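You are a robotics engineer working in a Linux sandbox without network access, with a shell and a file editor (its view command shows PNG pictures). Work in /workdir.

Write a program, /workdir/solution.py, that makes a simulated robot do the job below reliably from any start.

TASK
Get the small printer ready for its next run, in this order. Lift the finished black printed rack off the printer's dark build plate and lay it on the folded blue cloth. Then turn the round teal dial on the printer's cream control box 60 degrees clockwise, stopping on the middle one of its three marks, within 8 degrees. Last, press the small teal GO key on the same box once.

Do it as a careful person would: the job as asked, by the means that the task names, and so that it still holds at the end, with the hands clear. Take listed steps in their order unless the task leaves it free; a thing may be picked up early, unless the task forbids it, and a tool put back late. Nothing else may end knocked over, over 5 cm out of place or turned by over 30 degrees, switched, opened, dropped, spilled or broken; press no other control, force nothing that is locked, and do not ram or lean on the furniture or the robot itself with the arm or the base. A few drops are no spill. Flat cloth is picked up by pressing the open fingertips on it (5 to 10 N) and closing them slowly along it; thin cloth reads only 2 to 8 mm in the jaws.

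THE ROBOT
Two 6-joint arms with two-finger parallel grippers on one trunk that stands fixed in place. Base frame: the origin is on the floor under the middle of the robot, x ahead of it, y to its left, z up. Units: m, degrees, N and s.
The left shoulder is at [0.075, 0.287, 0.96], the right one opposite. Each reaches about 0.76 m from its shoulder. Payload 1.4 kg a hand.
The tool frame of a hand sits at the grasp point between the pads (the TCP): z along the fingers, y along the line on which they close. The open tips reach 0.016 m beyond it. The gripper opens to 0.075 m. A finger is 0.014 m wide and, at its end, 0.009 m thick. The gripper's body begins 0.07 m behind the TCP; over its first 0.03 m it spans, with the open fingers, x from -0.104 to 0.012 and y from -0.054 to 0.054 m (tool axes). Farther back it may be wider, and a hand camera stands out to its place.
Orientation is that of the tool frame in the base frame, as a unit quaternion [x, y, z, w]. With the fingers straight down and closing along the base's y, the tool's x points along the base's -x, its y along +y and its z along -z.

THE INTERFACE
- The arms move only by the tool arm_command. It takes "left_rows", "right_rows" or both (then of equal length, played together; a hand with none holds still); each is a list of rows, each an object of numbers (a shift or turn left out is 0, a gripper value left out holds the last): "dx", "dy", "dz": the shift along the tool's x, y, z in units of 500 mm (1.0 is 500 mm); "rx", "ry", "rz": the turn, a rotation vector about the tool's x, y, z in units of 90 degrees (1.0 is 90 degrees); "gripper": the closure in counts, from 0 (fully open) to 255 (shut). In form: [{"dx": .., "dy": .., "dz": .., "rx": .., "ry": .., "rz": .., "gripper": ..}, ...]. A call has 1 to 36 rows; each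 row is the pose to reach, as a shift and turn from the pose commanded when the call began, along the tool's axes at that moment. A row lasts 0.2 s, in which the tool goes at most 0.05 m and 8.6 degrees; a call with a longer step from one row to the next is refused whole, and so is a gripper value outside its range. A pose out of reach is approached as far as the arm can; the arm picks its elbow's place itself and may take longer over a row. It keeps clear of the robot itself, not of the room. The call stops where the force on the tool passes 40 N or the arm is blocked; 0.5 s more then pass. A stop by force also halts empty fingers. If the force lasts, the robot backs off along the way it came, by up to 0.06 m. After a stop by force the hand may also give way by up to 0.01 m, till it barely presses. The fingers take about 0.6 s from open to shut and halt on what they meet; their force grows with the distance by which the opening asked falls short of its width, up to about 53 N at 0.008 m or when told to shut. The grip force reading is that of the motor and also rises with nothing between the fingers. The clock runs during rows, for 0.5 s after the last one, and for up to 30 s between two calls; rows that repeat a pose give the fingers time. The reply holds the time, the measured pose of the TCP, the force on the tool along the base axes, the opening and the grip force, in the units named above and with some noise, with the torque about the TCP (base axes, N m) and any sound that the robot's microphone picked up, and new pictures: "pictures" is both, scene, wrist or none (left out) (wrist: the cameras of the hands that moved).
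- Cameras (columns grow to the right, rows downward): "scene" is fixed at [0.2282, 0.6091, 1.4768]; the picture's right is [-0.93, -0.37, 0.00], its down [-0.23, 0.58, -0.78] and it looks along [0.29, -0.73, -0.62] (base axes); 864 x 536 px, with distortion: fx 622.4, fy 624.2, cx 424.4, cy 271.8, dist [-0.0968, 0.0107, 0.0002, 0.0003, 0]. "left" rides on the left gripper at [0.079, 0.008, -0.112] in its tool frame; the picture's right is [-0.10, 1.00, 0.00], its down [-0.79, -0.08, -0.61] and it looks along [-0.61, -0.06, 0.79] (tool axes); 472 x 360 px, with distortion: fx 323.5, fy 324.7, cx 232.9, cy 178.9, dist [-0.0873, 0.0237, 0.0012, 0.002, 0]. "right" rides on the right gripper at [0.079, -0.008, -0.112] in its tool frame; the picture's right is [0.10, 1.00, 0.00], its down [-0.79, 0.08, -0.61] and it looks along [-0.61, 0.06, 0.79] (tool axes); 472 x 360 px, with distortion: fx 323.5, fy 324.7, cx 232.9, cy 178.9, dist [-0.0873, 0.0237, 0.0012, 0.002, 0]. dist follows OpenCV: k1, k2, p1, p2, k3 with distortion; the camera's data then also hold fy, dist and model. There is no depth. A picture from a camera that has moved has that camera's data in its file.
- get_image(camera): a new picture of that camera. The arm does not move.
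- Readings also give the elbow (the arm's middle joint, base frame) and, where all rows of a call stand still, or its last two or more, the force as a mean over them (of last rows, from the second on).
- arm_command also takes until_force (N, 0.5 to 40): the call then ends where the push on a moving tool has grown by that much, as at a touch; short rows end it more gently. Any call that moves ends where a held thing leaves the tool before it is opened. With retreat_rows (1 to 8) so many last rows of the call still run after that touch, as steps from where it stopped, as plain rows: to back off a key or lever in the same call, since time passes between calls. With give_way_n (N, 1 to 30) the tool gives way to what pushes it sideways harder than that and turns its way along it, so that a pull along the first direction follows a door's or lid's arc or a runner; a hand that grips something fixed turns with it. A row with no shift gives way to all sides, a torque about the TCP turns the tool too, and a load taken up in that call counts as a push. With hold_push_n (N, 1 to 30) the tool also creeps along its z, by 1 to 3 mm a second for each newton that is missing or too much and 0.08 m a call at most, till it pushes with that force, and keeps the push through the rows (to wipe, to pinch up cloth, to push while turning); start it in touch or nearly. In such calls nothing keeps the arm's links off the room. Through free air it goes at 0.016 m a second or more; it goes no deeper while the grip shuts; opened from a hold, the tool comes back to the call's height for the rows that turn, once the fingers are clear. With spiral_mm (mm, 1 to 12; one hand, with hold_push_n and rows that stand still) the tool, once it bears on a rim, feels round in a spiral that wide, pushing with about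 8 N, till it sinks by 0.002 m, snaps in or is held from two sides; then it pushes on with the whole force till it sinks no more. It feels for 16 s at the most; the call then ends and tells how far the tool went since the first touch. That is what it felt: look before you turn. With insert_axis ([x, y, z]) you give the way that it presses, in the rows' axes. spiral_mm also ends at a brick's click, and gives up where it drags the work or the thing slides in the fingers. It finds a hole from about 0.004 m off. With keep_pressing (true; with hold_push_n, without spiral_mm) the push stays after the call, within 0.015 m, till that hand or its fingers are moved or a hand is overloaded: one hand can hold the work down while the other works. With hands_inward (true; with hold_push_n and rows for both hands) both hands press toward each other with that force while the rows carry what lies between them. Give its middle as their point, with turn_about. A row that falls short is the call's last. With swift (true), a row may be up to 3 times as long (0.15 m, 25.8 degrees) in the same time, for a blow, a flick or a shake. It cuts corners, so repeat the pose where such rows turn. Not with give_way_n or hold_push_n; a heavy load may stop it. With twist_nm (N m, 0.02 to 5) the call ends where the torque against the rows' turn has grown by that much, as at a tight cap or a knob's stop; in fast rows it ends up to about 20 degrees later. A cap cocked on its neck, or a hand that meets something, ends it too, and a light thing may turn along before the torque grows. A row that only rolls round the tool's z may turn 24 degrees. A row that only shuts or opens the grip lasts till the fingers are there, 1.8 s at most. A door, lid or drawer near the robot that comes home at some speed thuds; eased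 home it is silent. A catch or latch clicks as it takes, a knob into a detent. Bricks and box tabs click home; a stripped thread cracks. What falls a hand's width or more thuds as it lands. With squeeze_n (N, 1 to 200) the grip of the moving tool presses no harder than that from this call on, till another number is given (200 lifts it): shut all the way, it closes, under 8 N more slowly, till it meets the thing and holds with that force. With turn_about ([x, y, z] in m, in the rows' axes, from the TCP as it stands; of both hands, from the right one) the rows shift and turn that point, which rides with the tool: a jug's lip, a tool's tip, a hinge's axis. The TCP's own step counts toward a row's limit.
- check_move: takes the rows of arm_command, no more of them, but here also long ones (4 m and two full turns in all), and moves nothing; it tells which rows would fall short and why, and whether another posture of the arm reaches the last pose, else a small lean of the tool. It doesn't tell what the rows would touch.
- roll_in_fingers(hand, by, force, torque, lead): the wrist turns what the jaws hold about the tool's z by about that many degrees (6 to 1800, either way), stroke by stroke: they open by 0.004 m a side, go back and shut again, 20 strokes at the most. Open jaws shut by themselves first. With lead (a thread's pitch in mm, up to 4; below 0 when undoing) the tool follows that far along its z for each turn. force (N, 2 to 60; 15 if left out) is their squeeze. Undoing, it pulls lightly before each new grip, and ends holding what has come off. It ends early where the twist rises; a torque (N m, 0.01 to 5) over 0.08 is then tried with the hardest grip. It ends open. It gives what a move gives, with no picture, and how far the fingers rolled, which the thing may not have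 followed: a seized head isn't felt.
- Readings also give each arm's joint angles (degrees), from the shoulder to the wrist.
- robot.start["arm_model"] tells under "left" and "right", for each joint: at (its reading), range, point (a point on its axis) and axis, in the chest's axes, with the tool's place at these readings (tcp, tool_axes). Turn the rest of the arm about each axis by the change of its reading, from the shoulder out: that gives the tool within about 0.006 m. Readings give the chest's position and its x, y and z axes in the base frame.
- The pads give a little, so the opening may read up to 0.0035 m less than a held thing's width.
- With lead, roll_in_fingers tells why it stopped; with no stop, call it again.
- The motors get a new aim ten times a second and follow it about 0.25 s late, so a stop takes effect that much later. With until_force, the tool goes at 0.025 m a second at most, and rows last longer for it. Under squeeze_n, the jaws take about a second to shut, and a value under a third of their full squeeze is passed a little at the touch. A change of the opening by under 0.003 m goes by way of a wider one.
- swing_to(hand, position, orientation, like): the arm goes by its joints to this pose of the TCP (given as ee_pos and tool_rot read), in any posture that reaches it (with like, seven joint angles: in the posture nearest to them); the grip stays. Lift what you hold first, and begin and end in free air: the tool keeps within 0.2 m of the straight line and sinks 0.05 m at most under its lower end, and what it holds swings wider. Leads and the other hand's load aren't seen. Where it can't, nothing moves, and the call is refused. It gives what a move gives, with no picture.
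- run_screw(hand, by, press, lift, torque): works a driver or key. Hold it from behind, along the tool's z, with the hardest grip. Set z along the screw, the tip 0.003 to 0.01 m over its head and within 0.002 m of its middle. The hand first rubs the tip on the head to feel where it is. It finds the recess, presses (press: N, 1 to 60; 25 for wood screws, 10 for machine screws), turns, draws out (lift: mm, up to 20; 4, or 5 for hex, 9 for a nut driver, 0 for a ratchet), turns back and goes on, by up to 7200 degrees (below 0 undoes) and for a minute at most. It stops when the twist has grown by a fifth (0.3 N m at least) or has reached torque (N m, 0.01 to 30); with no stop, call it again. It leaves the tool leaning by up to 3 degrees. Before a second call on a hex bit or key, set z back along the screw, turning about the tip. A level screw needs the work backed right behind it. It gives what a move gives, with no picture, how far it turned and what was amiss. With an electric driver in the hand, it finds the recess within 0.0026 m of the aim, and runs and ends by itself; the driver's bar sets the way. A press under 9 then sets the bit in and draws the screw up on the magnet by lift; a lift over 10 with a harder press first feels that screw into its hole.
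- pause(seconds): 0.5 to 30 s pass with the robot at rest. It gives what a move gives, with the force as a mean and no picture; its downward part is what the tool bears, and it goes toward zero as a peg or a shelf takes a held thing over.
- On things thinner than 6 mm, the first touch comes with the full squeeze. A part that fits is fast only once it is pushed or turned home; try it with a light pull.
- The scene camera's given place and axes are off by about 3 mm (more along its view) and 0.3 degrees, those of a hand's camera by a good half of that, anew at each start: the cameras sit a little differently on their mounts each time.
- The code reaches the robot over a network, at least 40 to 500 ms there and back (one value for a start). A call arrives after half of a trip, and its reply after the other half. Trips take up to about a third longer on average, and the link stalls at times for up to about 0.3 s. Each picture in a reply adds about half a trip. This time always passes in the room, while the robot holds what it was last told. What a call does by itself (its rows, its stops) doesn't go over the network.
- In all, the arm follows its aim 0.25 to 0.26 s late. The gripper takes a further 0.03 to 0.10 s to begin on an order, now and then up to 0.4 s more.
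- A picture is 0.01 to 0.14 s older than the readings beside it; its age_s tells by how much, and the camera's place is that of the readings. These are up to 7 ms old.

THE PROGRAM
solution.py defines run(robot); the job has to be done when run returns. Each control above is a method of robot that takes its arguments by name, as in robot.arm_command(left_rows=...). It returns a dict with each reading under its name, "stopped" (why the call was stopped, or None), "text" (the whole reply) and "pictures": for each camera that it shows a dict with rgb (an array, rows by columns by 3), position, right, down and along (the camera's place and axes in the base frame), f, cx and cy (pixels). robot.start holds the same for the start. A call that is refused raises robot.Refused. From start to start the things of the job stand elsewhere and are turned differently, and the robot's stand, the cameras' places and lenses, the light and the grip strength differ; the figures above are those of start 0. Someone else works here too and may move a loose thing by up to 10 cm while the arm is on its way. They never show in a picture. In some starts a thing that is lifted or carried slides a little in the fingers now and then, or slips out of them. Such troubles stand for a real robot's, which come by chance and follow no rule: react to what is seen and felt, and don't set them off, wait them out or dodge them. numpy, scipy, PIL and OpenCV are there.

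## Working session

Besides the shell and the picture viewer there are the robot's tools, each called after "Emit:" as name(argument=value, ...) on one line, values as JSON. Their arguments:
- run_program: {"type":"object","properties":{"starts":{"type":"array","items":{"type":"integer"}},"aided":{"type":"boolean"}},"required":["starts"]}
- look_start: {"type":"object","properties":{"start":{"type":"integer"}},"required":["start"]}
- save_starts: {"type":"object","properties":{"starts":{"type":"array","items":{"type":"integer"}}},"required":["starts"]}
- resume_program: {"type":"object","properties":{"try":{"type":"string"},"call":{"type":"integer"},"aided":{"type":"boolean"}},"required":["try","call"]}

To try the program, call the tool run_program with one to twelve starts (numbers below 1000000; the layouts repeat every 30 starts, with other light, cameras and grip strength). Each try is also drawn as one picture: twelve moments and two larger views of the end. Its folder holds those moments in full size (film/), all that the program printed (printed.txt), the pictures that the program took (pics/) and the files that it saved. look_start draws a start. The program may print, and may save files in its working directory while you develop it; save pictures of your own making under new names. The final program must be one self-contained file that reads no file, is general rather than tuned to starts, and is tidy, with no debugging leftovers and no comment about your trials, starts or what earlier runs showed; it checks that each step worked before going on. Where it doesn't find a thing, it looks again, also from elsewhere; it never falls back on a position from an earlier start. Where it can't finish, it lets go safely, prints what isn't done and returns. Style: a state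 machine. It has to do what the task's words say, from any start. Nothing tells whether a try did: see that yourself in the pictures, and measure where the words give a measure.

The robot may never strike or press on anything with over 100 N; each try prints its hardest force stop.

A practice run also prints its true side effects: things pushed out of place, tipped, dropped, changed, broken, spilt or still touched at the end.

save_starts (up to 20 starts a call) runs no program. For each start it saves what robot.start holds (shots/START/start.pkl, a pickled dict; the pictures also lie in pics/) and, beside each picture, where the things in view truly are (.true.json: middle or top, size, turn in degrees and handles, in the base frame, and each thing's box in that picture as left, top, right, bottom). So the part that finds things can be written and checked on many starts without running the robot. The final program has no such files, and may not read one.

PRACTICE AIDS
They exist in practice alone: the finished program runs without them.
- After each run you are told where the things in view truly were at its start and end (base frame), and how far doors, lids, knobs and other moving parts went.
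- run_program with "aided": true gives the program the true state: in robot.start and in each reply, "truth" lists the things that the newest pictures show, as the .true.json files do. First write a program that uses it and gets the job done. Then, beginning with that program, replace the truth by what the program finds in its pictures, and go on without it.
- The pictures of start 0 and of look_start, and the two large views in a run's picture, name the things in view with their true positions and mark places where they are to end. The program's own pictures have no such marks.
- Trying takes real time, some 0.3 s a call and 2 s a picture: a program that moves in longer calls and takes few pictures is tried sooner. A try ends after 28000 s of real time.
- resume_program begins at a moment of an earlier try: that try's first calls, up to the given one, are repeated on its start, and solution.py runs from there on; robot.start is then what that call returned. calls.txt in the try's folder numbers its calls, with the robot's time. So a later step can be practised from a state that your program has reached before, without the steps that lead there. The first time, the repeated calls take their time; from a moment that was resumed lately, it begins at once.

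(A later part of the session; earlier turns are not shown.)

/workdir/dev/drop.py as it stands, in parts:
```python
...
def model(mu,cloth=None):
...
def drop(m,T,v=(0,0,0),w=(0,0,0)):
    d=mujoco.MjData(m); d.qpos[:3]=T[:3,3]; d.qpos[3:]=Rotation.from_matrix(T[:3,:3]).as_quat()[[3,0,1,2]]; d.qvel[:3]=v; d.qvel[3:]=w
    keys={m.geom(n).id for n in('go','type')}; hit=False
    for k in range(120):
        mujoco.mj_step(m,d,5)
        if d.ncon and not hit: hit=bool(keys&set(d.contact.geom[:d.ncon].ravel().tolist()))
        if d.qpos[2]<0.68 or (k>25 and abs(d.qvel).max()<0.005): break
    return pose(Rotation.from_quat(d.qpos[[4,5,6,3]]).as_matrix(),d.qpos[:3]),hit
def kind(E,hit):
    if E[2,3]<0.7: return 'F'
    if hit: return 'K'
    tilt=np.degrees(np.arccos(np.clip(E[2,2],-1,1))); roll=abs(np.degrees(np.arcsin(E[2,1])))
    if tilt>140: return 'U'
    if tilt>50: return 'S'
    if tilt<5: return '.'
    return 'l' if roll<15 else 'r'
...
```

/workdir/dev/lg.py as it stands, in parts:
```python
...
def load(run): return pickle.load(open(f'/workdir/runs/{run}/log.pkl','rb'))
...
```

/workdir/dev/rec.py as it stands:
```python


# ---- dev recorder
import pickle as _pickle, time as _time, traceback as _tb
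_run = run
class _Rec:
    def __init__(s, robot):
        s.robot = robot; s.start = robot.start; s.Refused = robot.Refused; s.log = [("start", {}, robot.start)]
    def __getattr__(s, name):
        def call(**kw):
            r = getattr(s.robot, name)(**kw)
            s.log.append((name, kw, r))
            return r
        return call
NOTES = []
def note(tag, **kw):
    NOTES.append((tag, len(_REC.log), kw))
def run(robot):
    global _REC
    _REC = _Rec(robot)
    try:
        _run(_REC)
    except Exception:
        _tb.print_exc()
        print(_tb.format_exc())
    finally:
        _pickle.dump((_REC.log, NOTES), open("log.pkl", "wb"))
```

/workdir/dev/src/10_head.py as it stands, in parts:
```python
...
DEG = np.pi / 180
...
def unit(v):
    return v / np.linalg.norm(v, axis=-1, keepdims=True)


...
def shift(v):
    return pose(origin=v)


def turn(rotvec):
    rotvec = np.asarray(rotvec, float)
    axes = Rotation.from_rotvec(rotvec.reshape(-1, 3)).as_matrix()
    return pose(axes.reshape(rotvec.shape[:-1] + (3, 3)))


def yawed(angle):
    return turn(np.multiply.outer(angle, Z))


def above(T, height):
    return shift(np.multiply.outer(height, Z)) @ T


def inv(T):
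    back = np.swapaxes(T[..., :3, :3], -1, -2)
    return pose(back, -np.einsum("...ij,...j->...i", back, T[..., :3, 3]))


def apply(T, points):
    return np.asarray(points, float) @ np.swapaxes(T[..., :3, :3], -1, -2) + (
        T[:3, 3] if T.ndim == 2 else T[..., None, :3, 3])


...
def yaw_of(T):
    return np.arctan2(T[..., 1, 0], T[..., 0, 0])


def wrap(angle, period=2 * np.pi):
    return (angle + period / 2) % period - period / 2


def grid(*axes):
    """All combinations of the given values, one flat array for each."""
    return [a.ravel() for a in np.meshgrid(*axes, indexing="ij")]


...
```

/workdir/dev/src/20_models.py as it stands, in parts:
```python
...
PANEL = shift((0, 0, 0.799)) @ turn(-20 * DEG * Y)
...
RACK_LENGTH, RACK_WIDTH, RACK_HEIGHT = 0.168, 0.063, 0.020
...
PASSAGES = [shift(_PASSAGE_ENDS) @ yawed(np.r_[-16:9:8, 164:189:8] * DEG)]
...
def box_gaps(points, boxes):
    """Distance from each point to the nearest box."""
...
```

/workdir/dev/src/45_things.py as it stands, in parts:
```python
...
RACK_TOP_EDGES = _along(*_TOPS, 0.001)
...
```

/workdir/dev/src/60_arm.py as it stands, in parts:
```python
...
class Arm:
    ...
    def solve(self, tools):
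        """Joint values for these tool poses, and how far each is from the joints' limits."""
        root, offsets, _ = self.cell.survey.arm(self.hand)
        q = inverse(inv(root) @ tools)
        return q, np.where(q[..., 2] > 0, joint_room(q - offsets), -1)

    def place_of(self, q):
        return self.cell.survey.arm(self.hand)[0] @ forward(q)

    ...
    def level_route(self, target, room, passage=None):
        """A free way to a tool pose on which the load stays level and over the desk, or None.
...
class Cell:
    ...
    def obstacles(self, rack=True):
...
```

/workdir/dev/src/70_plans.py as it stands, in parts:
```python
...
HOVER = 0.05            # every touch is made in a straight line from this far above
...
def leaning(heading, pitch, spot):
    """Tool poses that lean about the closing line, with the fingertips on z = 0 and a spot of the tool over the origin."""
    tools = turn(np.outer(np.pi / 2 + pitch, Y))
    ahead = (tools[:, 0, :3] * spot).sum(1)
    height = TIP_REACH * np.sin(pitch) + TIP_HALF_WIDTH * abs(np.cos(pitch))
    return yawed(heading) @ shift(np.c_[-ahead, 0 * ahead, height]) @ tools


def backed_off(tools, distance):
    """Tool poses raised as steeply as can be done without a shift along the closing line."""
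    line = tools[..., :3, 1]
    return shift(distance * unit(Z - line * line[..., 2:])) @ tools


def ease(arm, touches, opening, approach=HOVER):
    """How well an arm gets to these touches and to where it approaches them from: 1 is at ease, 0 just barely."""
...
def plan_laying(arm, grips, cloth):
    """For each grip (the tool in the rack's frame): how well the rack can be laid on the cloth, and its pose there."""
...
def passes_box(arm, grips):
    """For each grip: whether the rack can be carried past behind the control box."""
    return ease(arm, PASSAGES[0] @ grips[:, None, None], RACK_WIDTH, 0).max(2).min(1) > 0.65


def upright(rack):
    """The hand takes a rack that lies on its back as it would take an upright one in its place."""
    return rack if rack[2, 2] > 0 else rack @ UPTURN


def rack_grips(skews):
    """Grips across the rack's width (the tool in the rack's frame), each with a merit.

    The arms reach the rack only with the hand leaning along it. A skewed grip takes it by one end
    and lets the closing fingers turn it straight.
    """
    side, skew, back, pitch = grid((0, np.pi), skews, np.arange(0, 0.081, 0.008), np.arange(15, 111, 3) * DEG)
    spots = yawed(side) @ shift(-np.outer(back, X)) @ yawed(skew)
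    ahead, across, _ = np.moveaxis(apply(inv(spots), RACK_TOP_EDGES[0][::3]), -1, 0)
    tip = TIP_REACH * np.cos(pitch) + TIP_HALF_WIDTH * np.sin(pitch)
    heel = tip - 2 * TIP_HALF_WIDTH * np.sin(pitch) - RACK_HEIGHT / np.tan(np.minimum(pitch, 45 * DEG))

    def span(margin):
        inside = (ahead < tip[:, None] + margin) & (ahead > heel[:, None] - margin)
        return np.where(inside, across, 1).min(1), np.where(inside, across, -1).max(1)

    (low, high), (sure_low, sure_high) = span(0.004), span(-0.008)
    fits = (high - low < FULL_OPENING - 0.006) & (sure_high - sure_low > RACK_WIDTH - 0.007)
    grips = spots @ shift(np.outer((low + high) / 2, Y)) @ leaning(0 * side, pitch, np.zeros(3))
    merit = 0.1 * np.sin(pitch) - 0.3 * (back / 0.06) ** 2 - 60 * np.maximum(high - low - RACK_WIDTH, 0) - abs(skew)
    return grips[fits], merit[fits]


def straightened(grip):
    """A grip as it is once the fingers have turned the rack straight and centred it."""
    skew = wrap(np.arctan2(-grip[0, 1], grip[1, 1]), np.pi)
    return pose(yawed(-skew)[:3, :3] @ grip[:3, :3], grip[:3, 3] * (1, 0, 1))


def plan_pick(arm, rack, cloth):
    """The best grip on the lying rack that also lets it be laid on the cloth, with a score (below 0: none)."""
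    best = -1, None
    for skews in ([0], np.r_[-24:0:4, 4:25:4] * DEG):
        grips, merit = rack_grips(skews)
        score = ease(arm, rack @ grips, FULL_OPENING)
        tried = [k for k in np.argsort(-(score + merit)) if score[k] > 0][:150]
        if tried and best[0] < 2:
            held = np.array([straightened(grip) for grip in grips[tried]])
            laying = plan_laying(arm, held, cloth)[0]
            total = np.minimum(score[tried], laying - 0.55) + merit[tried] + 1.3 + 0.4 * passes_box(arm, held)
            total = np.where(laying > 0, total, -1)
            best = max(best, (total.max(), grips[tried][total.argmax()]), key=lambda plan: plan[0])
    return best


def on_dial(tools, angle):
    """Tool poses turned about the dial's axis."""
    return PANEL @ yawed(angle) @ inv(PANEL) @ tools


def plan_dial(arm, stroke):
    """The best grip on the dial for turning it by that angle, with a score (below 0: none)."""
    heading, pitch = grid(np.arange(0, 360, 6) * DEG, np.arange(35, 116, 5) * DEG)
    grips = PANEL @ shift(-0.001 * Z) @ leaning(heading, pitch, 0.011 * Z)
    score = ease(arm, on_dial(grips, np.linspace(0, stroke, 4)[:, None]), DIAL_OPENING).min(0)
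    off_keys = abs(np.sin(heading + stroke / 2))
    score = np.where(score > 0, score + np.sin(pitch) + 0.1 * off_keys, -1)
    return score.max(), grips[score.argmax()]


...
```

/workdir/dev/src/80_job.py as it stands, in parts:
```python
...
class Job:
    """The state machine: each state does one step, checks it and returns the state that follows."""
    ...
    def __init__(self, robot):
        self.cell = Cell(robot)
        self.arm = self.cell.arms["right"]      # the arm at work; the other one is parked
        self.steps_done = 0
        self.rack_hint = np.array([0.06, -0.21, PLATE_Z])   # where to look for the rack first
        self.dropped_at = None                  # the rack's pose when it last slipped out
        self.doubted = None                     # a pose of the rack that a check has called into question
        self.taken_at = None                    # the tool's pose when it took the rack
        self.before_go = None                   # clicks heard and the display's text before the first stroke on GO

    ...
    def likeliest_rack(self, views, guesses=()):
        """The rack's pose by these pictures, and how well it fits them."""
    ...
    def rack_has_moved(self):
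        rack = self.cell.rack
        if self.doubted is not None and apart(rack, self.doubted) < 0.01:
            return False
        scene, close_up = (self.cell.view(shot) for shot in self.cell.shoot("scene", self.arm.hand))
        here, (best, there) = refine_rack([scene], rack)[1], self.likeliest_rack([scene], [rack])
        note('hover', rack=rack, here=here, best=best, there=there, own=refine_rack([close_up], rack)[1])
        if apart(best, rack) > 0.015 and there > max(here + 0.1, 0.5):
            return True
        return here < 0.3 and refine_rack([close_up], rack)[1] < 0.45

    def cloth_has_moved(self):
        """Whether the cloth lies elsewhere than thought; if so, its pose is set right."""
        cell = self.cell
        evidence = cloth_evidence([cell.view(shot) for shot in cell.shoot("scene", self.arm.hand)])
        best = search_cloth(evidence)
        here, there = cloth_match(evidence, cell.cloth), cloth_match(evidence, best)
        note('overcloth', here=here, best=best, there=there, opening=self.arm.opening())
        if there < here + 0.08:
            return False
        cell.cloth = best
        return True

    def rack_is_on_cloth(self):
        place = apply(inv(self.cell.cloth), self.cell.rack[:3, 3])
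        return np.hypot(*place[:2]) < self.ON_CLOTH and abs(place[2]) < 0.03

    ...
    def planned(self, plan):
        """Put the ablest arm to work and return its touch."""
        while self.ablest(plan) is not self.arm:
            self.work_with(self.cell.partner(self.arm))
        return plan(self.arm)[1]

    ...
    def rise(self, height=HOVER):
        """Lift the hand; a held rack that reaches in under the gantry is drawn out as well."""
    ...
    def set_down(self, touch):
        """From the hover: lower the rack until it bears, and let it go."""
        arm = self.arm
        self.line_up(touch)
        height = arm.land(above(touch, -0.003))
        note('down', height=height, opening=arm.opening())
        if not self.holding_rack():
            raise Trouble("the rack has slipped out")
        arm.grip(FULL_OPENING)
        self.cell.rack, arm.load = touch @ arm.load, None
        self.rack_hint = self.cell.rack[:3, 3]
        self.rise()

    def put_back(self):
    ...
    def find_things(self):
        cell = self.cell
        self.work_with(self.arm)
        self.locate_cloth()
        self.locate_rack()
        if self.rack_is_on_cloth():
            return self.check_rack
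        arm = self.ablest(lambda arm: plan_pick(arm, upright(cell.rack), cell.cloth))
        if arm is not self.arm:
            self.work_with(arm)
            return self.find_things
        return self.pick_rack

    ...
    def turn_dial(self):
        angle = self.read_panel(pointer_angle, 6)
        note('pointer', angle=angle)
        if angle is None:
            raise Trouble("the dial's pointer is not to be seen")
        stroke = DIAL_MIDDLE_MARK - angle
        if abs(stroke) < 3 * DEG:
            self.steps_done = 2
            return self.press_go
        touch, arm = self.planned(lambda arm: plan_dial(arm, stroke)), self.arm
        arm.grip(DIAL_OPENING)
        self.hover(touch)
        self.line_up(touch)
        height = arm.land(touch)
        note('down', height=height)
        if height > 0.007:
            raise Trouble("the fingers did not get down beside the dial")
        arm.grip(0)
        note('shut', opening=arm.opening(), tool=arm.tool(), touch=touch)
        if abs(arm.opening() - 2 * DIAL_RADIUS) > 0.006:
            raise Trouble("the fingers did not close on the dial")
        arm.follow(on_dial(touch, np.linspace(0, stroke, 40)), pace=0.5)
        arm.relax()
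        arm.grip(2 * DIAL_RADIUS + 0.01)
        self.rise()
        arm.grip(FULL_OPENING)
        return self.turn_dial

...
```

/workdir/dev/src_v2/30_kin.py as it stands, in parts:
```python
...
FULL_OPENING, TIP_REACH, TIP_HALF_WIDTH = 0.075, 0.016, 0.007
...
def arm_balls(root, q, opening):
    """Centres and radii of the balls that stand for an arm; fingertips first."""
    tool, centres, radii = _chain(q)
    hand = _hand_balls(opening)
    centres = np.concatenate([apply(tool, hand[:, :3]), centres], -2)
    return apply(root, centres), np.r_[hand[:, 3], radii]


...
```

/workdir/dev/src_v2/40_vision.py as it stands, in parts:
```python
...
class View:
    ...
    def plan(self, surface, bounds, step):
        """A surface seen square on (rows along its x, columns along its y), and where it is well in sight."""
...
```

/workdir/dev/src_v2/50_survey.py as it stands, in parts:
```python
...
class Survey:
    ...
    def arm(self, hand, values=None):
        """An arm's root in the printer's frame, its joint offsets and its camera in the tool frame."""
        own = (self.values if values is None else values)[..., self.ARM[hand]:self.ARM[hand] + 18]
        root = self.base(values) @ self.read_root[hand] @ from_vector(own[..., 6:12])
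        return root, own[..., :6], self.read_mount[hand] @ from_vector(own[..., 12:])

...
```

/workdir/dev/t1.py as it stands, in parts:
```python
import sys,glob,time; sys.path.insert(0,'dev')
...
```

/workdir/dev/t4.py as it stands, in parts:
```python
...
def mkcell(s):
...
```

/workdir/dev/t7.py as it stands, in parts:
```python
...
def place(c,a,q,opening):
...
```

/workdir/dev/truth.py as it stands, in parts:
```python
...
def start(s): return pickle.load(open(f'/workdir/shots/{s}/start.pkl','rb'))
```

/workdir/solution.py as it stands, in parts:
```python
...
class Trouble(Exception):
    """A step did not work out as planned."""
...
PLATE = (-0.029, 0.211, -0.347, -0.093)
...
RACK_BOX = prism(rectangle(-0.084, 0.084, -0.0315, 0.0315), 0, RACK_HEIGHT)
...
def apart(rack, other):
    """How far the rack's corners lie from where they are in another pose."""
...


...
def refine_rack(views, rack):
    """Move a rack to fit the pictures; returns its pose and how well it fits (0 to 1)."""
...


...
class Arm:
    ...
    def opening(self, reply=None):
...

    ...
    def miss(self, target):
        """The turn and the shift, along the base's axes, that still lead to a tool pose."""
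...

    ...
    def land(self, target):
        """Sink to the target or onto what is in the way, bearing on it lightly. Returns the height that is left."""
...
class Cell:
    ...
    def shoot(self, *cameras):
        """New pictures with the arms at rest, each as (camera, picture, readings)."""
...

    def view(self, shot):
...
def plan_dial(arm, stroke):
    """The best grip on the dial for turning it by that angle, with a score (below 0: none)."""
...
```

```bash
cd /workdir; cat > dev/drop3.py <<'E'
"""outcomes of drops along the planned carry (my own rough model), and whether a grip is found"""
from t7 import *
import drop as D, pickle
def outcomes(s,n,rng):
    c=mkcell(s)
    place(c,c.arms['left'],np.array([45,-15,95,70,0,0])*DEG,0.075); place(c,c.arms['right'],np.array([-45,-15,95,70,0,0])*DEG,0.075)
    a=c.arms['right']; sc,g=plan_pick(a,c.rack,c.cloth)
    g2=straightened(g); l,rk=plan_laying(a,g2[None],c.cloth); r0=c.rack
    place(c,a,a.solve(above(c.rack@g,0.05))[0],0.062); a.load=inv(g2); c.rack=None
    for p in PASSAGES+[None]:
        w=a.level_route(backed_off(rk[0]@g2,HOVER),0.025 if p is None else 0.007,p)
        if w is not None: break
    R_=a.place_of(w)@a.load; st=np.r_[0,np.cumsum(np.linalg.norm(np.diff(R_[:,:3,3],axis=0),axis=1))]
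    out=[]
    for k in range(n):
        i=min(np.searchsorted(st,rng.uniform(0,st[-1])),len(st)-2); v=unit(R_[i+1,:3,3]-R_[i,:3,3]+1e-9)*0.08
        mu,damp=((0.2,0.5),(0.3,0.35),(0.25,1),(0.35,0.5))[k%4]; m=D.model(mu,c.cloth); m.geom_solref[:]=(0.006,damp)
        T=shift(rng.normal(size=3)*0.002+(-0.002,0,-0.012))@R_[i]@turn(rng.normal(size=3)*DEG)
        E,hit=D.drop(m,T,v,rng.normal(size=3)*0.3); out.append((s,T,E,D.kind(E,hit)))
    return out
if __name__=='__main__':
    rng=np.random.default_rng(1); O=[]
    for s in range(30): O+=outcomes(s,16,rng)
    pickle.dump(O,open('dev/outc.pkl','wb')); print(Counter(o[3] for o in O))
E
time python dev/drop3.py
```

```text
Counter({'.': 309, 'l': 130, 'r': 20, 'U': 15, 'S': 6})
real	0m59.910s
user	0m56.587s
sys	0m3.131s
```

```bash
cd /workdir; cat > dev/drop4.py <<'E'
from t7 import *
import pickle
O=pickle.load(open('dev/outc.pkl','rb')); part=int(sys.argv[1]); C={}
res=[]
for k,(s,T,E,kind) in enumerate(O):
    if k%2!=part: continue
    if kind=='.' and (k//2)%4: continue
    if s not in C:
        c=mkcell(s); place(c,c.arms['left'],np.array([45,-15,95,70,0,0])*DEG,0.075); place(c,c.arms['right'],np.array([-45,-15,95,70,0,0])*DEG,0.075); C[s]=c
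    c=C[s]; c.rack=E
    sc=[plan_pick(c.arms['right'],upright(E),c.cloth)[0]]
    if sc[0]<=0: sc.append(plan_pick(c.arms['left'],upright(E),c.cloth)[0])
    res.append((k,kind,max(sc)))
    if max(sc)<=0:
        m=apply(E,(0,0,0.01))*1000
        print(k,s,kind,'from y%.0f'%(T[1,3]*1000),'at (%.0f,%.0f,%.0f)'%tuple(m),'yaw %.0f pitch %.0f roll %.0f'%(yaw_of(E)/DEG,np.degrees(np.arcsin(E[2,0])),np.degrees(np.arctan2(E[2,1],E[2,2]))),flush=True)
print(Counter((kd,sc>0) for k,kd,sc in res))
E
(OMP_NUM_THREADS=1 python dev/drop4.py 0 > /tmp/d0.txt 2>&1 &) ; time OMP_NUM_THREADS=1 python dev/drop4.py 1 > /tmp/d1.txt 2>&1; sleep 20; cat /tmp/d0.txt /tmp/d1.txt
```

```text
2 0 l from y102 at (73,86,785) yaw 9 pitch -6 roll 13
52 3 U from y56 at (118,122,768) yaw -6 pitch -0 roll 175
56 3 . from y82 at (108,93,770) yaw 4 pitch -0 roll 0
104 6 l from y-102 at (114,-39,818) yaw -161 pitch 33 roll -11
124 7 U from y51 at (137,125,768) yaw -16 pitch -0 roll 175
162 10 l from y67 at (110,79,781) yaw -5 pitch -6 roll 5
168 10 l from y107 at (82,95,783) yaw 9 pitch -6 roll 9
182 11 l from y-79 at (108,-52,820) yaw 10 pitch -39 roll 0
224 14 l from y-70 at (116,-33,817) yaw 11 pitch -34 roll 6
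228 14 l from y-58 at (119,-48,815) yaw -0 pitch -34 roll -0
230 14 l from y-76 at (119,-57,815) yaw -3 pitch -34 roll -2
250 15 l from y13 at (157,26,804) yaw 3 pitch -25 roll 0
276 17 U from y49 at (133,118,768) yaw 166 pitch 0 roll 175
284 17 l from y-57 at (157,-16,804) yaw -139 pitch 21 roll -13
304 19 . from y80 at (95,90,770) yaw -170 pitch -0 roll 0
308 19 U from y63 at (101,110,768) yaw 177 pitch -0 roll 175
334 20 l from y-61 at (115,-45,817) yaw 14 pitch -34 roll 8
348 21 S from y68 at (112,94,805) yaw 2 pitch -11 roll -90
360 22 l from y38 at (135,87,781) yaw 11 pitch -6 roll 4
384 24 . from y-39 at (164,-14,770) yaw 68 pitch -0 roll 0
462 28 l from y-45 at (114,-35,818) yaw 23 pitch -32 roll 13
Counter({('l', np.True_): 61, ('.', np.True_): 41, ('l', False): 13, ('r', np.True_): 4, ('U', False): 4, ('.', False): 3, ('U', np.True_): 2, ('S', False): 1})
13 0 S from y52 at (134,65,791) yaw 1 pitch -0 roll -66
57 3 . from y81 at (105,102,770) yaw 13 pitch -0 roll 0
73 4 . from y92 at (86,102,770) yaw 1 pitch -0 roll 0
89 5 l from y-56 at (119,-37,815) yaw -0 pitch -34 roll -0
111 6 U from y-13 at (123,85,768) yaw 166 pitch -0 roll 175
121 7 U from y43 at (143,112,768) yaw -25 pitch 0 roll 175
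123 7 U from y38 at (136,104,768) yaw -19 pitch -0 roll 175
141 8 U from y105 at (102,90,768) yaw -170 pitch -0 roll 175
193 12 U from y100 at (83,122,768) yaw 40 pitch -0 roll 175
243 15 l from y-10 at (126,0,812) yaw -0 pitch -32 roll 0
351 21 l from y78 at (98,82,788) yaw 5 pitch -11 roll 4
357 22 l from y34 at (139,78,780) yaw 3 pitch -6 roll 3
385 24 . from y36 at (131,91,770) yaw 9 pitch -0 roll 0
393 24 U from y56 at (100,113,768) yaw -2 pitch -0 roll 175
409 25 U from y42 at (146,98,777) yaw 9 pitch -5 roll -177
Counter({('l', np.True_): 52, ('.', np.True_): 32, ('r', np.True_): 16, ('U', False): 7, ('l', False): 4, ('S', np.True_): 4, ('.', False): 3, ('U', np.True_): 2, ('S', False): 1})
real	2m43.651s
user	2m31.035s
sys	0m10.041s
```

```bash
cd /workdir; cat > dev/drop5.py <<'E'
from t7 import *
import pickle
O=pickle.load(open('dev/outc.pkl','rb')); C={}
bad=[int(l.split()[0]) for f in ('/tmp/d0.txt','/tmp/d1.txt') for l in open(f) if l[0].isdigit()]
G=np.vstack([rack_grips(sk)[0] for sk in ([0], np.r_[-24:0:4, 4:25:4] * DEG)])
for k in sorted(bad):
    s,T,E,kind=O[k]
    if s not in C:
        c=mkcell(s); place(c,c.arms['left'],np.array([45,-15,95,70,0,0])*DEG,0.075); place(c,c.arms['right'],np.array([-45,-15,95,70,0,0])*DEG,0.075); C[s]=c
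    c=C[s]; c.rack=E; m=apply(E,(0,0,0.01))*1000
    out=f'{k:3d} {s:2d} {kind} (%.0f,%.0f,%.0f)'%tuple(m)+' y%.0f p%.0f r%.0f'%(yaw_of(E)/DEG,np.degrees(np.arcsin(E[2,0])),np.degrees(np.arctan2(E[2,1],E[2,2])))
    for h in ('right','left'):
        a=c.arms[h]
        touches=upright(E)@G
        q,room=a.solve(np.stack([touches,backed_off(touches,HOVER)])); ok=room.min(0)>0
        out+=f' | {h[0]} reach {ok.sum()}'
        if ok.any():
            centres,radii=arm_balls(c.survey.arm(h)[0],q[:,ok],FULL_OPENING)
            obs=c.obstacles(rack=False)
            gaps=np.stack([box_gaps(centres,[b])-radii for b in obs],-1)  # 2,n,balls,obs
            tips=gaps[:,:,:6].min((0,2,3)); body=gaps[:,:,6:].min((0,2,3))
            sc=np.minimum(tips+0.0025,body-0.004); b=sc.argmax()
            gt=gaps[:,b,:6].min((0,1)); gb=gaps[:,b,6:].min(0); ib=np.unravel_index(gb.argmin(),gb.shape)
            out+=f' tips {tips[b]*1000:.0f}(o{gt.argmin()}) body {body[b]*1000:.0f}(b{ib[0]+6},o{ib[1]}) p{np.degrees(np.arcsin(-touches[ok][b][2,2])):.0f}'
            if sc[b]>0: out+=f' lay {plan_laying(a,np.array([straightened(g) for g in G[ok][sc>0]]),c.cloth)[0].max():.2f}'
    print(out,flush=True)
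E
time python dev/drop5.py
```

```text
  2  0 l (73,86,785) y9 p-6 r13 | r reach 556 tips -9(o2) body 3(b8,o3) p47 | l reach 66 tips -13(o2) body 2(b24,o4) p25
 13  0 S (134,65,791) y1 p-0 r-66 | r reach 490 tips -13(o4) body -17(b15,o18) p18 | l reach 2272 tips -13(o4) body -11(b14,o4) p24
 52  3 U (118,122,768) y-6 p-0 r175 | r reach 803 tips -4(o4) body 13(b24,o4) p44 | l reach 1962 tips -4(o4) body 5(b19,o12) p53
 56  3 . (108,93,770) y4 p-0 r0 | r reach 891 tips -4(o2) body 2(b24,o4) p39 | l reach 2254 tips -4(o2) body 2(b24,o4) p39
 57  3 . (105,102,770) y13 p-0 r0 | r reach 893 tips -8(o2) body -0(b6,o2) p63 | l reach 2565 tips 1(o4) body 4(b23,o12) p66
 73  4 . (86,102,770) y1 p-0 r0 | r reach 977 tips 1(o4) body 3(b8,o2) p57 | l reach 926 tips -2(o18) body 4(b8,o2) p66
 89  5 l (119,-37,815) y-0 p-34 r-0 | r reach 0 | l reach 0
104  6 l (114,-39,818) y-161 p33 r-11 | r reach 0 | l reach 0
111  6 U (123,85,768) y166 p-0 r175 | r reach 884 tips -3(o4) body 10(b6,o2) p53 | l reach 840 tips -3(o4) body 10(b6,o2) p53
121  7 U (143,112,768) y-25 p0 r175 | r reach 261 tips -4(o4) body -9(b24,o18) p43 | l reach 1443 tips -4(o4) body 9(b24,o18) p50
123  7 U (136,104,768) y-19 p-0 r175 | r reach 375 tips -4(o4) body 8(b24,o18) p49 | l reach 1443 tips -4(o4) body 9(b24,o18) p50
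124  7 U (137,125,768) y-16 p-0 r175 | r reach 381 tips -4(o4) body 8(b24,o18) p49 | l reach 1548 tips -4(o4) body 9(b24,o18) p50
141  8 U (102,90,768) y-170 p-0 r175 | r reach 1167 tips -6(o2) body -3(b6,o2) p38 | l reach 31 tips -6(o2) body -3(b6,o2) p38
162 10 l (110,79,781) y-5 p-6 r5 | r reach 972 tips -3(o2) body 11(b6,o2) p64 | l reach 1073 tips -3(o2) body 11(b6,o2) p64
168 10 l (82,95,783) y9 p-6 r9 | r reach 1042 tips -4(o2) body 4(b6,o2) p58 | l reach 250 tips -5(o2) body 7(b6,o2) p67
182 11 l (108,-52,820) y10 p-39 r0 | r reach 0 | l reach 0
193 12 U (83,122,768) y40 p-0 r175 | r reach 895 tips -4(o18) body 0(b24,o2) p51 | l reach 2296 tips -4(o4) body 5(b8,o2) p62
224 14 l (116,-33,817) y11 p-34 r6 | r reach 0 | l reach 0
228 14 l (119,-48,815) y-0 p-34 r-0 | r reach 0 | l reach 0
230 14 l (119,-57,815) y-3 p-34 r-2 | r reach 0 | l reach 0
243 15 l (126,0,812) y-0 p-32 r0 | r reach 0 | l reach 0
250 15 l (157,26,804) y3 p-25 r0 | r reach 0 | l reach 0
276 17 U (133,118,768) y166 p0 r175 | r reach 1142 tips -3(o4) body 18(b24,o18) p53 | l reach 1757 tips -3(o4) body 18(b24,o18) p53
284 17 l (157,-16,804) y-139 p21 r-13 | r reach 7 tips -14(o5) body -9(b24,o5) p39 | l reach 0
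304 19 . (95,90,770) y-170 p-0 r0 | r reach 432 tips -13(o2) body -8(b24,o4) p33 | l reach 1336 tips -5(o2) body 2(b6,o2) p45
308 19 U (101,110,768) y177 p-0 r175 | r reach 137 tips -4(o4) body -6(b24,o4) p32 | l reach 1323 tips -3(o4) body 18(b24,o18) p53
334 20 l (115,-45,817) y14 p-34 r8 | r reach 0 | l reach 0
348 21 S (112,94,805) y2 p-11 r-90 | r reach 1227 tips -11(o18) body -13(b14,o4) p-0 | l reach 291 tips -10(o18) body -15(b14,o18) p3
351 21 l (98,82,788) y5 p-11 r4 | r reach 820 tips -11(o2) body 19(b35,o11) p69 | l reach 23 tips -14(o2) body 30(b6,o2) p51
357 22 l (139,78,780) y3 p-6 r3 | r reach 544 tips -13(o2) body -6(b8,o2) p49 | l reach 690 tips -9(o2) body -3(b19,o12) p58
360 22 l (135,87,781) y11 p-6 r4 | r reach 534 tips 9(o4) body -5(b11,o2) p42 | l reach 381 tips 9(o4) body -3(b16,o12) p42
384 24 . (164,-14,770) y68 p-0 r0 | r reach 0 | l reach 572 tips -10(o9) body -36(b24,o13) p27
385 24 . (131,91,770) y9 p-0 r0 | r reach 485 tips -14(o2) body -7(b6,o2) p36 | l reach 1804 tips 1(o4) body 3(b13,o12) p63
393 24 U (100,113,768) y-2 p-0 r175 | r reach 653 tips -4(o4) body 18(b8,o2) p47 | l reach 1946 tips -4(o4) body 10(b8,o2) p53
409 25 U (146,98,777) y9 p-5 r-177 | r reach 532 tips -6(o2) body -1(b6,o2) p56 | l reach 738 tips -6(o2) body 1(b6,o2) p59
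462 28 l (114,-35,818) y23 p-32 r13 | r reach 0 | l reach 0
real	0m14.267s
user	0m13.808s
sys	0m0.575s
```

```bash
cd /workdir; python - <<'E'
p='dev/src/70_plans.py'; s=open(p).read()
a=s.index("def rack_grips"); b=s.index("def straightened")
s=s[:a]+'''def rack_grips(skews, lifts):
    """Grips across the rack's width (the tool in the rack's frame), each with a merit.

    The arms reach the rack only with the hand leaning along it. A skewed grip takes it by one end
    and lets the closing fingers turn it straight; a lifted one stays above its underside.
    """
    side, skew, lift, back, pitch = grid((0, np.pi), skews, lifts, np.arange(0, 0.081, 0.008), np.arange(0, 111, 3) * DEG)
    spots = yawed(side) @ shift(np.outer(lift, Z) - np.outer(back, X)) @ yawed(skew)
    ahead, across, _ = np.moveaxis(apply(inv(spots), RACK_TOP_EDGES[0][::3]), -1, 0)
    tip = TIP_REACH * np.cos(pitch) + TIP_HALF_WIDTH * np.sin(pitch)
    heel = tip - 2 * TIP_HALF_WIDTH * np.sin(pitch) - (RACK_HEIGHT - lift) / np.tan(np.clip(pitch, DEG, 45 * DEG))

    def span(margin):
        inside = (ahead < tip[:, None] + margin) & (ahead > heel[:, None] - margin)
        return np.where(inside, across, 1).min(1), np.where(inside, across, -1).max(1)

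    (low, high), (sure_low, sure_high) = span(0.004), span(-0.008)
    fits = (high - low < FULL_OPENING - 0.006) & (sure_high - sure_low > RACK_WIDTH - 0.007)
    fits &= (pitch > 16 * DEG) | (back > 0.03)      # or else the rack's end meets the palm
    grips = spots @ shift(np.outer((low + high) / 2, Y)) @ leaning(0 * side, pitch, np.zeros(3))
    awkwardness = 0.3 * (back / 0.06) ** 2 + 60 * np.maximum(high - low - RACK_WIDTH, 0) + abs(skew) + 40 * lift
    return grips[fits], (0.1 * np.sin(pitch) - awkwardness)[fits]


'''+s[b:]
a=s.index("    for skews in ([0]"); b=s.index("def on_dial")
s=s[:a]+'''    skews = np.arange(-24, 25, 4) * DEG
    for grips, merit in (rack_grips(*kinds) for kinds in (([0], [0]), (skews, [0]), (skews, (0.004, 0.008)))):
        score = ease(arm, rack @ grips, FULL_OPENING)
        tried = [k for k in np.argsort(-(score + merit)) if score[k] > 0][:150]
        if tried:
            held = np.array([straightened(grip) for grip in grips[tried]])
            laying = plan_laying(arm, held, cloth)[0]
            total = np.minimum(score[tried], laying - 0.55) + merit[tried] + 1.6 + 0.4 * passes_box(arm, held)
            total = np.where(laying > 0, total, -1)
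            best = max(best, (total.max(), grips[tried][total.argmax()]), key=lambda plan: plan[0])
        if best[0] > 2.3:
            break
    return best


'''+s[b:]
s=s.replace("grips = PANEL @ shift(-0.001 * Z) @ leaning(heading, pitch, 0.011 * Z)","grips = PANEL @ shift(0.002 * Z) @ leaning(heading, pitch, 0.011 * Z)       # clear of the raised marks")
open(p,'w').write(s)
E
cat > dev/drop6.py <<'E'
from t7 import *
import pickle
O=pickle.load(open('dev/outc.pkl','rb')); C={}
bad=[int(l.split()[0]) for f in ('/tmp/d0.txt','/tmp/d1.txt') for l in open(f) if l[0].isdigit()]
log,notes=pickle.load(open('runs/031_start22/log.pkl','rb')); E=[kw for t,i,kw in notes if t=='racks'][-1]['fits'][0][0]
O.append((22,None,E,'l')); bad.append(len(O)-1)
for k in sorted(bad)[int(sys.argv[1])::2]:
    s,T,E,kind=O[k]
    if s not in C:
        c=mkcell(s); place(c,c.arms['left'],np.array([45,-15,95,70,0,0])*DEG,0.075); place(c,c.arms['right'],np.array([-45,-15,95,70,0,0])*DEG,0.075); C[s]=c
    c=C[s]; c.rack=E; m=apply(E,(0,0,0.01))*1000; t=time.time()
    out=f'{k:3d} {s:2d} {kind} (%.0f,%.0f,%.0f)'%tuple(m)+' y%.0f p%.0f r%.0f'%(yaw_of(E)/DEG,np.degrees(np.arcsin(E[2,0])),np.degrees(np.arctan2(E[2,1],E[2,2])))
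    for h in ('right','left'):
        sc,g=plan_pick(c.arms[h],upright(E),c.cloth)
        out+=f' | {h[0]} {sc:.2f}'+('' if g is None or sc<0 else f' p{np.degrees(np.arcsin(-g[2,2])):3.0f} x{g[0,3]*1000:4.0f} z{g[2,3]*1000:3.0f} sk{wrap(np.arctan2(-g[0,1],g[1,1]),np.pi)/DEG:.0f}')
    print(out,round(time.time()-t,1),flush=True)
E
(OMP_NUM_THREADS=1 python dev/drop6.py 0 > /tmp/e0.txt 2>&1 &) ; time OMP_NUM_THREADS=1 python dev/drop6.py 1 > /tmp/e1.txt 2>&1; sleep 12; cat /tmp/e0.txt /tmp/e1.txt | sort -n
```

```text
  2  0 l (73,86,785) y9 p-6 r13 | r -1.00 | l -1.00 3.3
 13  0 S (134,65,791) y1 p-0 r-66 | r -1.00 | l -1.00 5.5
 52  3 U (118,122,768) y-6 p-0 r175 | r 2.78 p 45 x -40 z 20 sk0 | l 2.44 p 57 x -32 z 21 sk0 9.7
 56  3 . (108,93,770) y4 p-0 r0 | r -1.00 | l 0.83 p 63 x -24 z 25 sk-12 5.6
 57  3 . (105,102,770) y13 p-0 r0 | r -1.00 | l 1.25 p 69 x  -8 z 21 sk8 5.6
 73  4 . (86,102,770) y1 p-0 r0 | r 1.43 p 57 x -16 z 25 sk0 | l 1.49 p 60 x -16 z 25 sk0 5.5
 89  5 l (119,-37,815) y-0 p-34 r-0 | r 2.23 p  6 x -80 z  9 sk-8 | l -1.00 3.8
104  6 l (114,-39,818) y-161 p33 r-11 | r 1.82 p  6 x  70 z 17 sk-16 | l -1.00 2.2
111  6 U (123,85,768) y166 p-0 r175 | r 0.89 p 48 x  71 z 21 sk-12 | l 0.89 p 48 x  71 z 21 sk-12 5.2
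121  7 U (143,112,768) y-25 p0 r175 | r -1.00 | l 2.10 p 51 x -56 z 25 sk0 7.2
123  7 U (136,104,768) y-19 p-0 r175 | r 0.71 p 45 x -80 z 24 sk4 | l 2.18 p 57 x -64 z 21 sk0 7.4
124  7 U (137,125,768) y-16 p-0 r175 | r 0.71 p 45 x -80 z 24 sk4 | l 2.24 p 51 x -32 z 21 sk0 7.6
141  8 U (102,90,768) y-170 p-0 r175 | r -1.00 | l -1.00 3.5
162 10 l (110,79,781) y-5 p-6 r5 | r -1.00 | l -1.00 4.5
168 10 l (82,95,783) y9 p-6 r9 | r -1.00 | l -1.00 3.3
182 11 l (108,-52,820) y10 p-39 r0 | r 1.74 p  6 x -80 z  9 sk-16 | l -1.00 2.8
193 12 U (83,122,768) y40 p-0 r175 | r 1.09 p 60 x -48 z 25 sk-4 | l 1.89 p 81 x   0 z 21 sk8 8.8
224 14 l (116,-33,817) y11 p-34 r6 | r 1.95 p  6 x -80 z  9 sk-16 | l -1.00 2.7
228 14 l (119,-48,815) y-0 p-34 r-0 | r 2.02 p  6 x -80 z  9 sk-12 | l -1.00 3.2
230 14 l (119,-57,815) y-3 p-34 r-2 | r 2.02 p  6 x -80 z  9 sk-12 | l -1.00 2.6
243 15 l (126,0,812) y-0 p-32 r0 | r 2.32 p  6 x -80 z  9 sk-8 | l -1.00 1.8
250 15 l (157,26,804) y3 p-25 r0 | r 2.43 p  6 x -80 z  9 sk0 | l -1.00 1.1
276 17 U (133,118,768) y166 p0 r175 | r 2.58 p 54 x  64 z 21 sk0 | l 2.16 p 54 x  64 z 21 sk0 11.0
284 17 l (157,-16,804) y-139 p21 r-13 | r -1.00 | l -1.00 2.0
304 19 . (95,90,770) y-170 p-0 r0 | r -1.00 | l -1.00 3.9
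308 19 U (101,110,768) y177 p-0 r175 | r -1.00 | l 2.14 p 45 x  71 z 20 sk-12 6.9
334 20 l (115,-45,817) y14 p-34 r8 | r 2.20 p  6 x -80 z  9 sk-16 | l -1.00 2.6
348 21 S (112,94,805) y2 p-11 r-90 | r -1.00 | l -1.00 3.5
351 21 l (98,82,788) y5 p-11 r4 | r -1.00 | l -1.00 2.9
357 22 l (139,78,780) y3 p-6 r3 | r -1.00 | l -1.00 3.3
360 22 l (135,87,781) y11 p-6 r4 | r -1.00 | l -1.00 2.9
384 24 . (164,-14,770) y68 p-0 r0 | r -1.00 | l -1.00 2.3
385 24 . (131,91,770) y9 p-0 r0 | r -1.00 | l -1.00 4.2
393 24 U (100,113,768) y-2 p-0 r175 | r 2.21 p 42 x -80 z 24 sk0 | l 2.34 p 69 x -48 z 21 sk0 8.8
409 25 U (146,98,777) y9 p-5 r-177 | r -1.00 | l -1.00 3.1
462 28 l (114,-35,818) y23 p-32 r13 | r 1.94 p  3 x -80 z 16 sk-12 | l 1.88 p  9 x -80 z 17 sk-16 2.5
480 22 l (156,-3,804) y42 p-20 r21 | r -1.00 | l -1.00 2.3
real	1m18.035s
user	1m4.831s
sys	0m9.991s
```

```bash
cd /workdir; python - <<'E'
p='dev/src/80_job.py'; s=open(p).read()
a=s.index("        scene, close_up = (self.cell.view"); b=s.index("    def cloth_has_moved")
s=s[:a]+'''        scene, close_up = (self.cell.view(shot) for shot in self.cell.shoot("scene", self.arm.hand))
        here = max(refine_rack([view], rack)[1] for view in (scene, close_up))
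        best, there = self.likeliest_rack([scene], [rack])
        note('hover', rack=rack, here=here, best=best, there=there, own=refine_rack([close_up], rack)[1])
        return here < 0.45 or (there > max(here, 0.55) and apart(best, rack) > 0.015)

'''+s[b:]
s=s.replace('''        self.dropped_at = None                  # the rack's pose when it last slipped out
''','''        self.dropped_at = None                  # the rack's pose when it slipped out, until it is set down again
''')
s=s.replace('''        height = arm.land(above(touch, -0.003))
        note('down', height=height, opening=arm.opening())
''','''        arm.land(above(touch, -0.003))
        note('down', height=-arm.miss(touch)[5], opening=arm.opening())
''')
s=s.replace('''        self.rack_hint = self.cell.rack[:3, 3]
        self.rise()
''','''        self.rack_hint, self.dropped_at = self.cell.rack[:3, 3], None
        self.rise()
''')
s=s.replace('''        if self.rack_is_on_cloth():
            return self.check_rack
        arm = self.ablest''','''        if self.rack_is_on_cloth() and self.dropped_at is None:
            return self.check_rack
        arm = self.ablest''')
s=s.replace('''        touch, arm = self.planned(lambda arm: plan_dial(arm, stroke)), self.arm
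''','''        touch = self.planned(lambda arm: plan_dial(arm, stroke))
        arm = self.arm
''')
s=s.replace('''        if height > 0.007:
            raise Trouble("the fingers did not get down beside the dial")''','''        if height > 0.005:
            raise Trouble("the fingers did not get down beside the dial")''')
open(p,'w').write(s)
E
cat > dev/inj2.py <<'E'


# ---- dev: make the program believe that the rack and the cloth lie elsewhere, as after someone has moved them
_S = {}
_pick, _lay = Job.pick_rack, Job.lay_rack
def pick_rack(self):
    if not _S.get('rack'):
        _S['rack'] = True
        true = self.cell.rack
        for _ in range(200):
            a, d = _S['rng'].uniform(0, 2 * np.pi), _S['rng'].uniform(0.02, 0.10)
            rack = shift((d * np.cos(a), d * np.sin(a), 0)) @ true @ yawed(_S['rng'].uniform(-15, 15) * DEG)
            c = apply(rack, RACK_BOX)
            if c[:, 0].min() > PLATE[0] and c[:, 0].max() < 0.19 and c[:, 1].min() > PLATE[2] and c[:, 1].max() < PLATE[3]:
                self.cell.rack = rack
                if plan_pick(self.arm, rack, self.cell.cloth)[0] > 0:
                    break
        print('fake rack', np.round((rack - true)[:3, 3] * 1000))
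    return _pick(self)
def lay_rack(self):
    if not _S.get('cloth'):
        _S['cloth'] = True
        true = self.cell.cloth
        for _ in range(200):
            a, d = _S['rng'].uniform(0, 2 * np.pi), _S['rng'].uniform(0.02, 0.10)
            cloth = shift((d * np.cos(a), d * np.sin(a), 0)) @ true
            if -0.04 < cloth[0, 3] < 0.04 and cloth[1, 3] > 0.14 and plan_laying(self.arm, inv(self.arm.load)[None], cloth)[0][0] > 0:
                break
        self.cell.cloth = cloth
        print('fake cloth', np.round((cloth - true)[:3, 3] * 1000))
    return _lay(self)
Job.pick_rack, Job.lay_rack = pick_rack, lay_rack
def run(robot):
    _S.clear()
    _S['rng'] = np.random.default_rng(int(abs(robot.start['right_ee_pos'][0]) * 1e4 + abs(robot.start['left_ee_pos'][1]) * 1e4))
    Job(robot).run()
E
cat dev/src/*.py dev/inj2.py dev/rec.py > solution.py; python -c "import ast;ast.parse(open('solution.py').read())"
```

```text
(no output)
```

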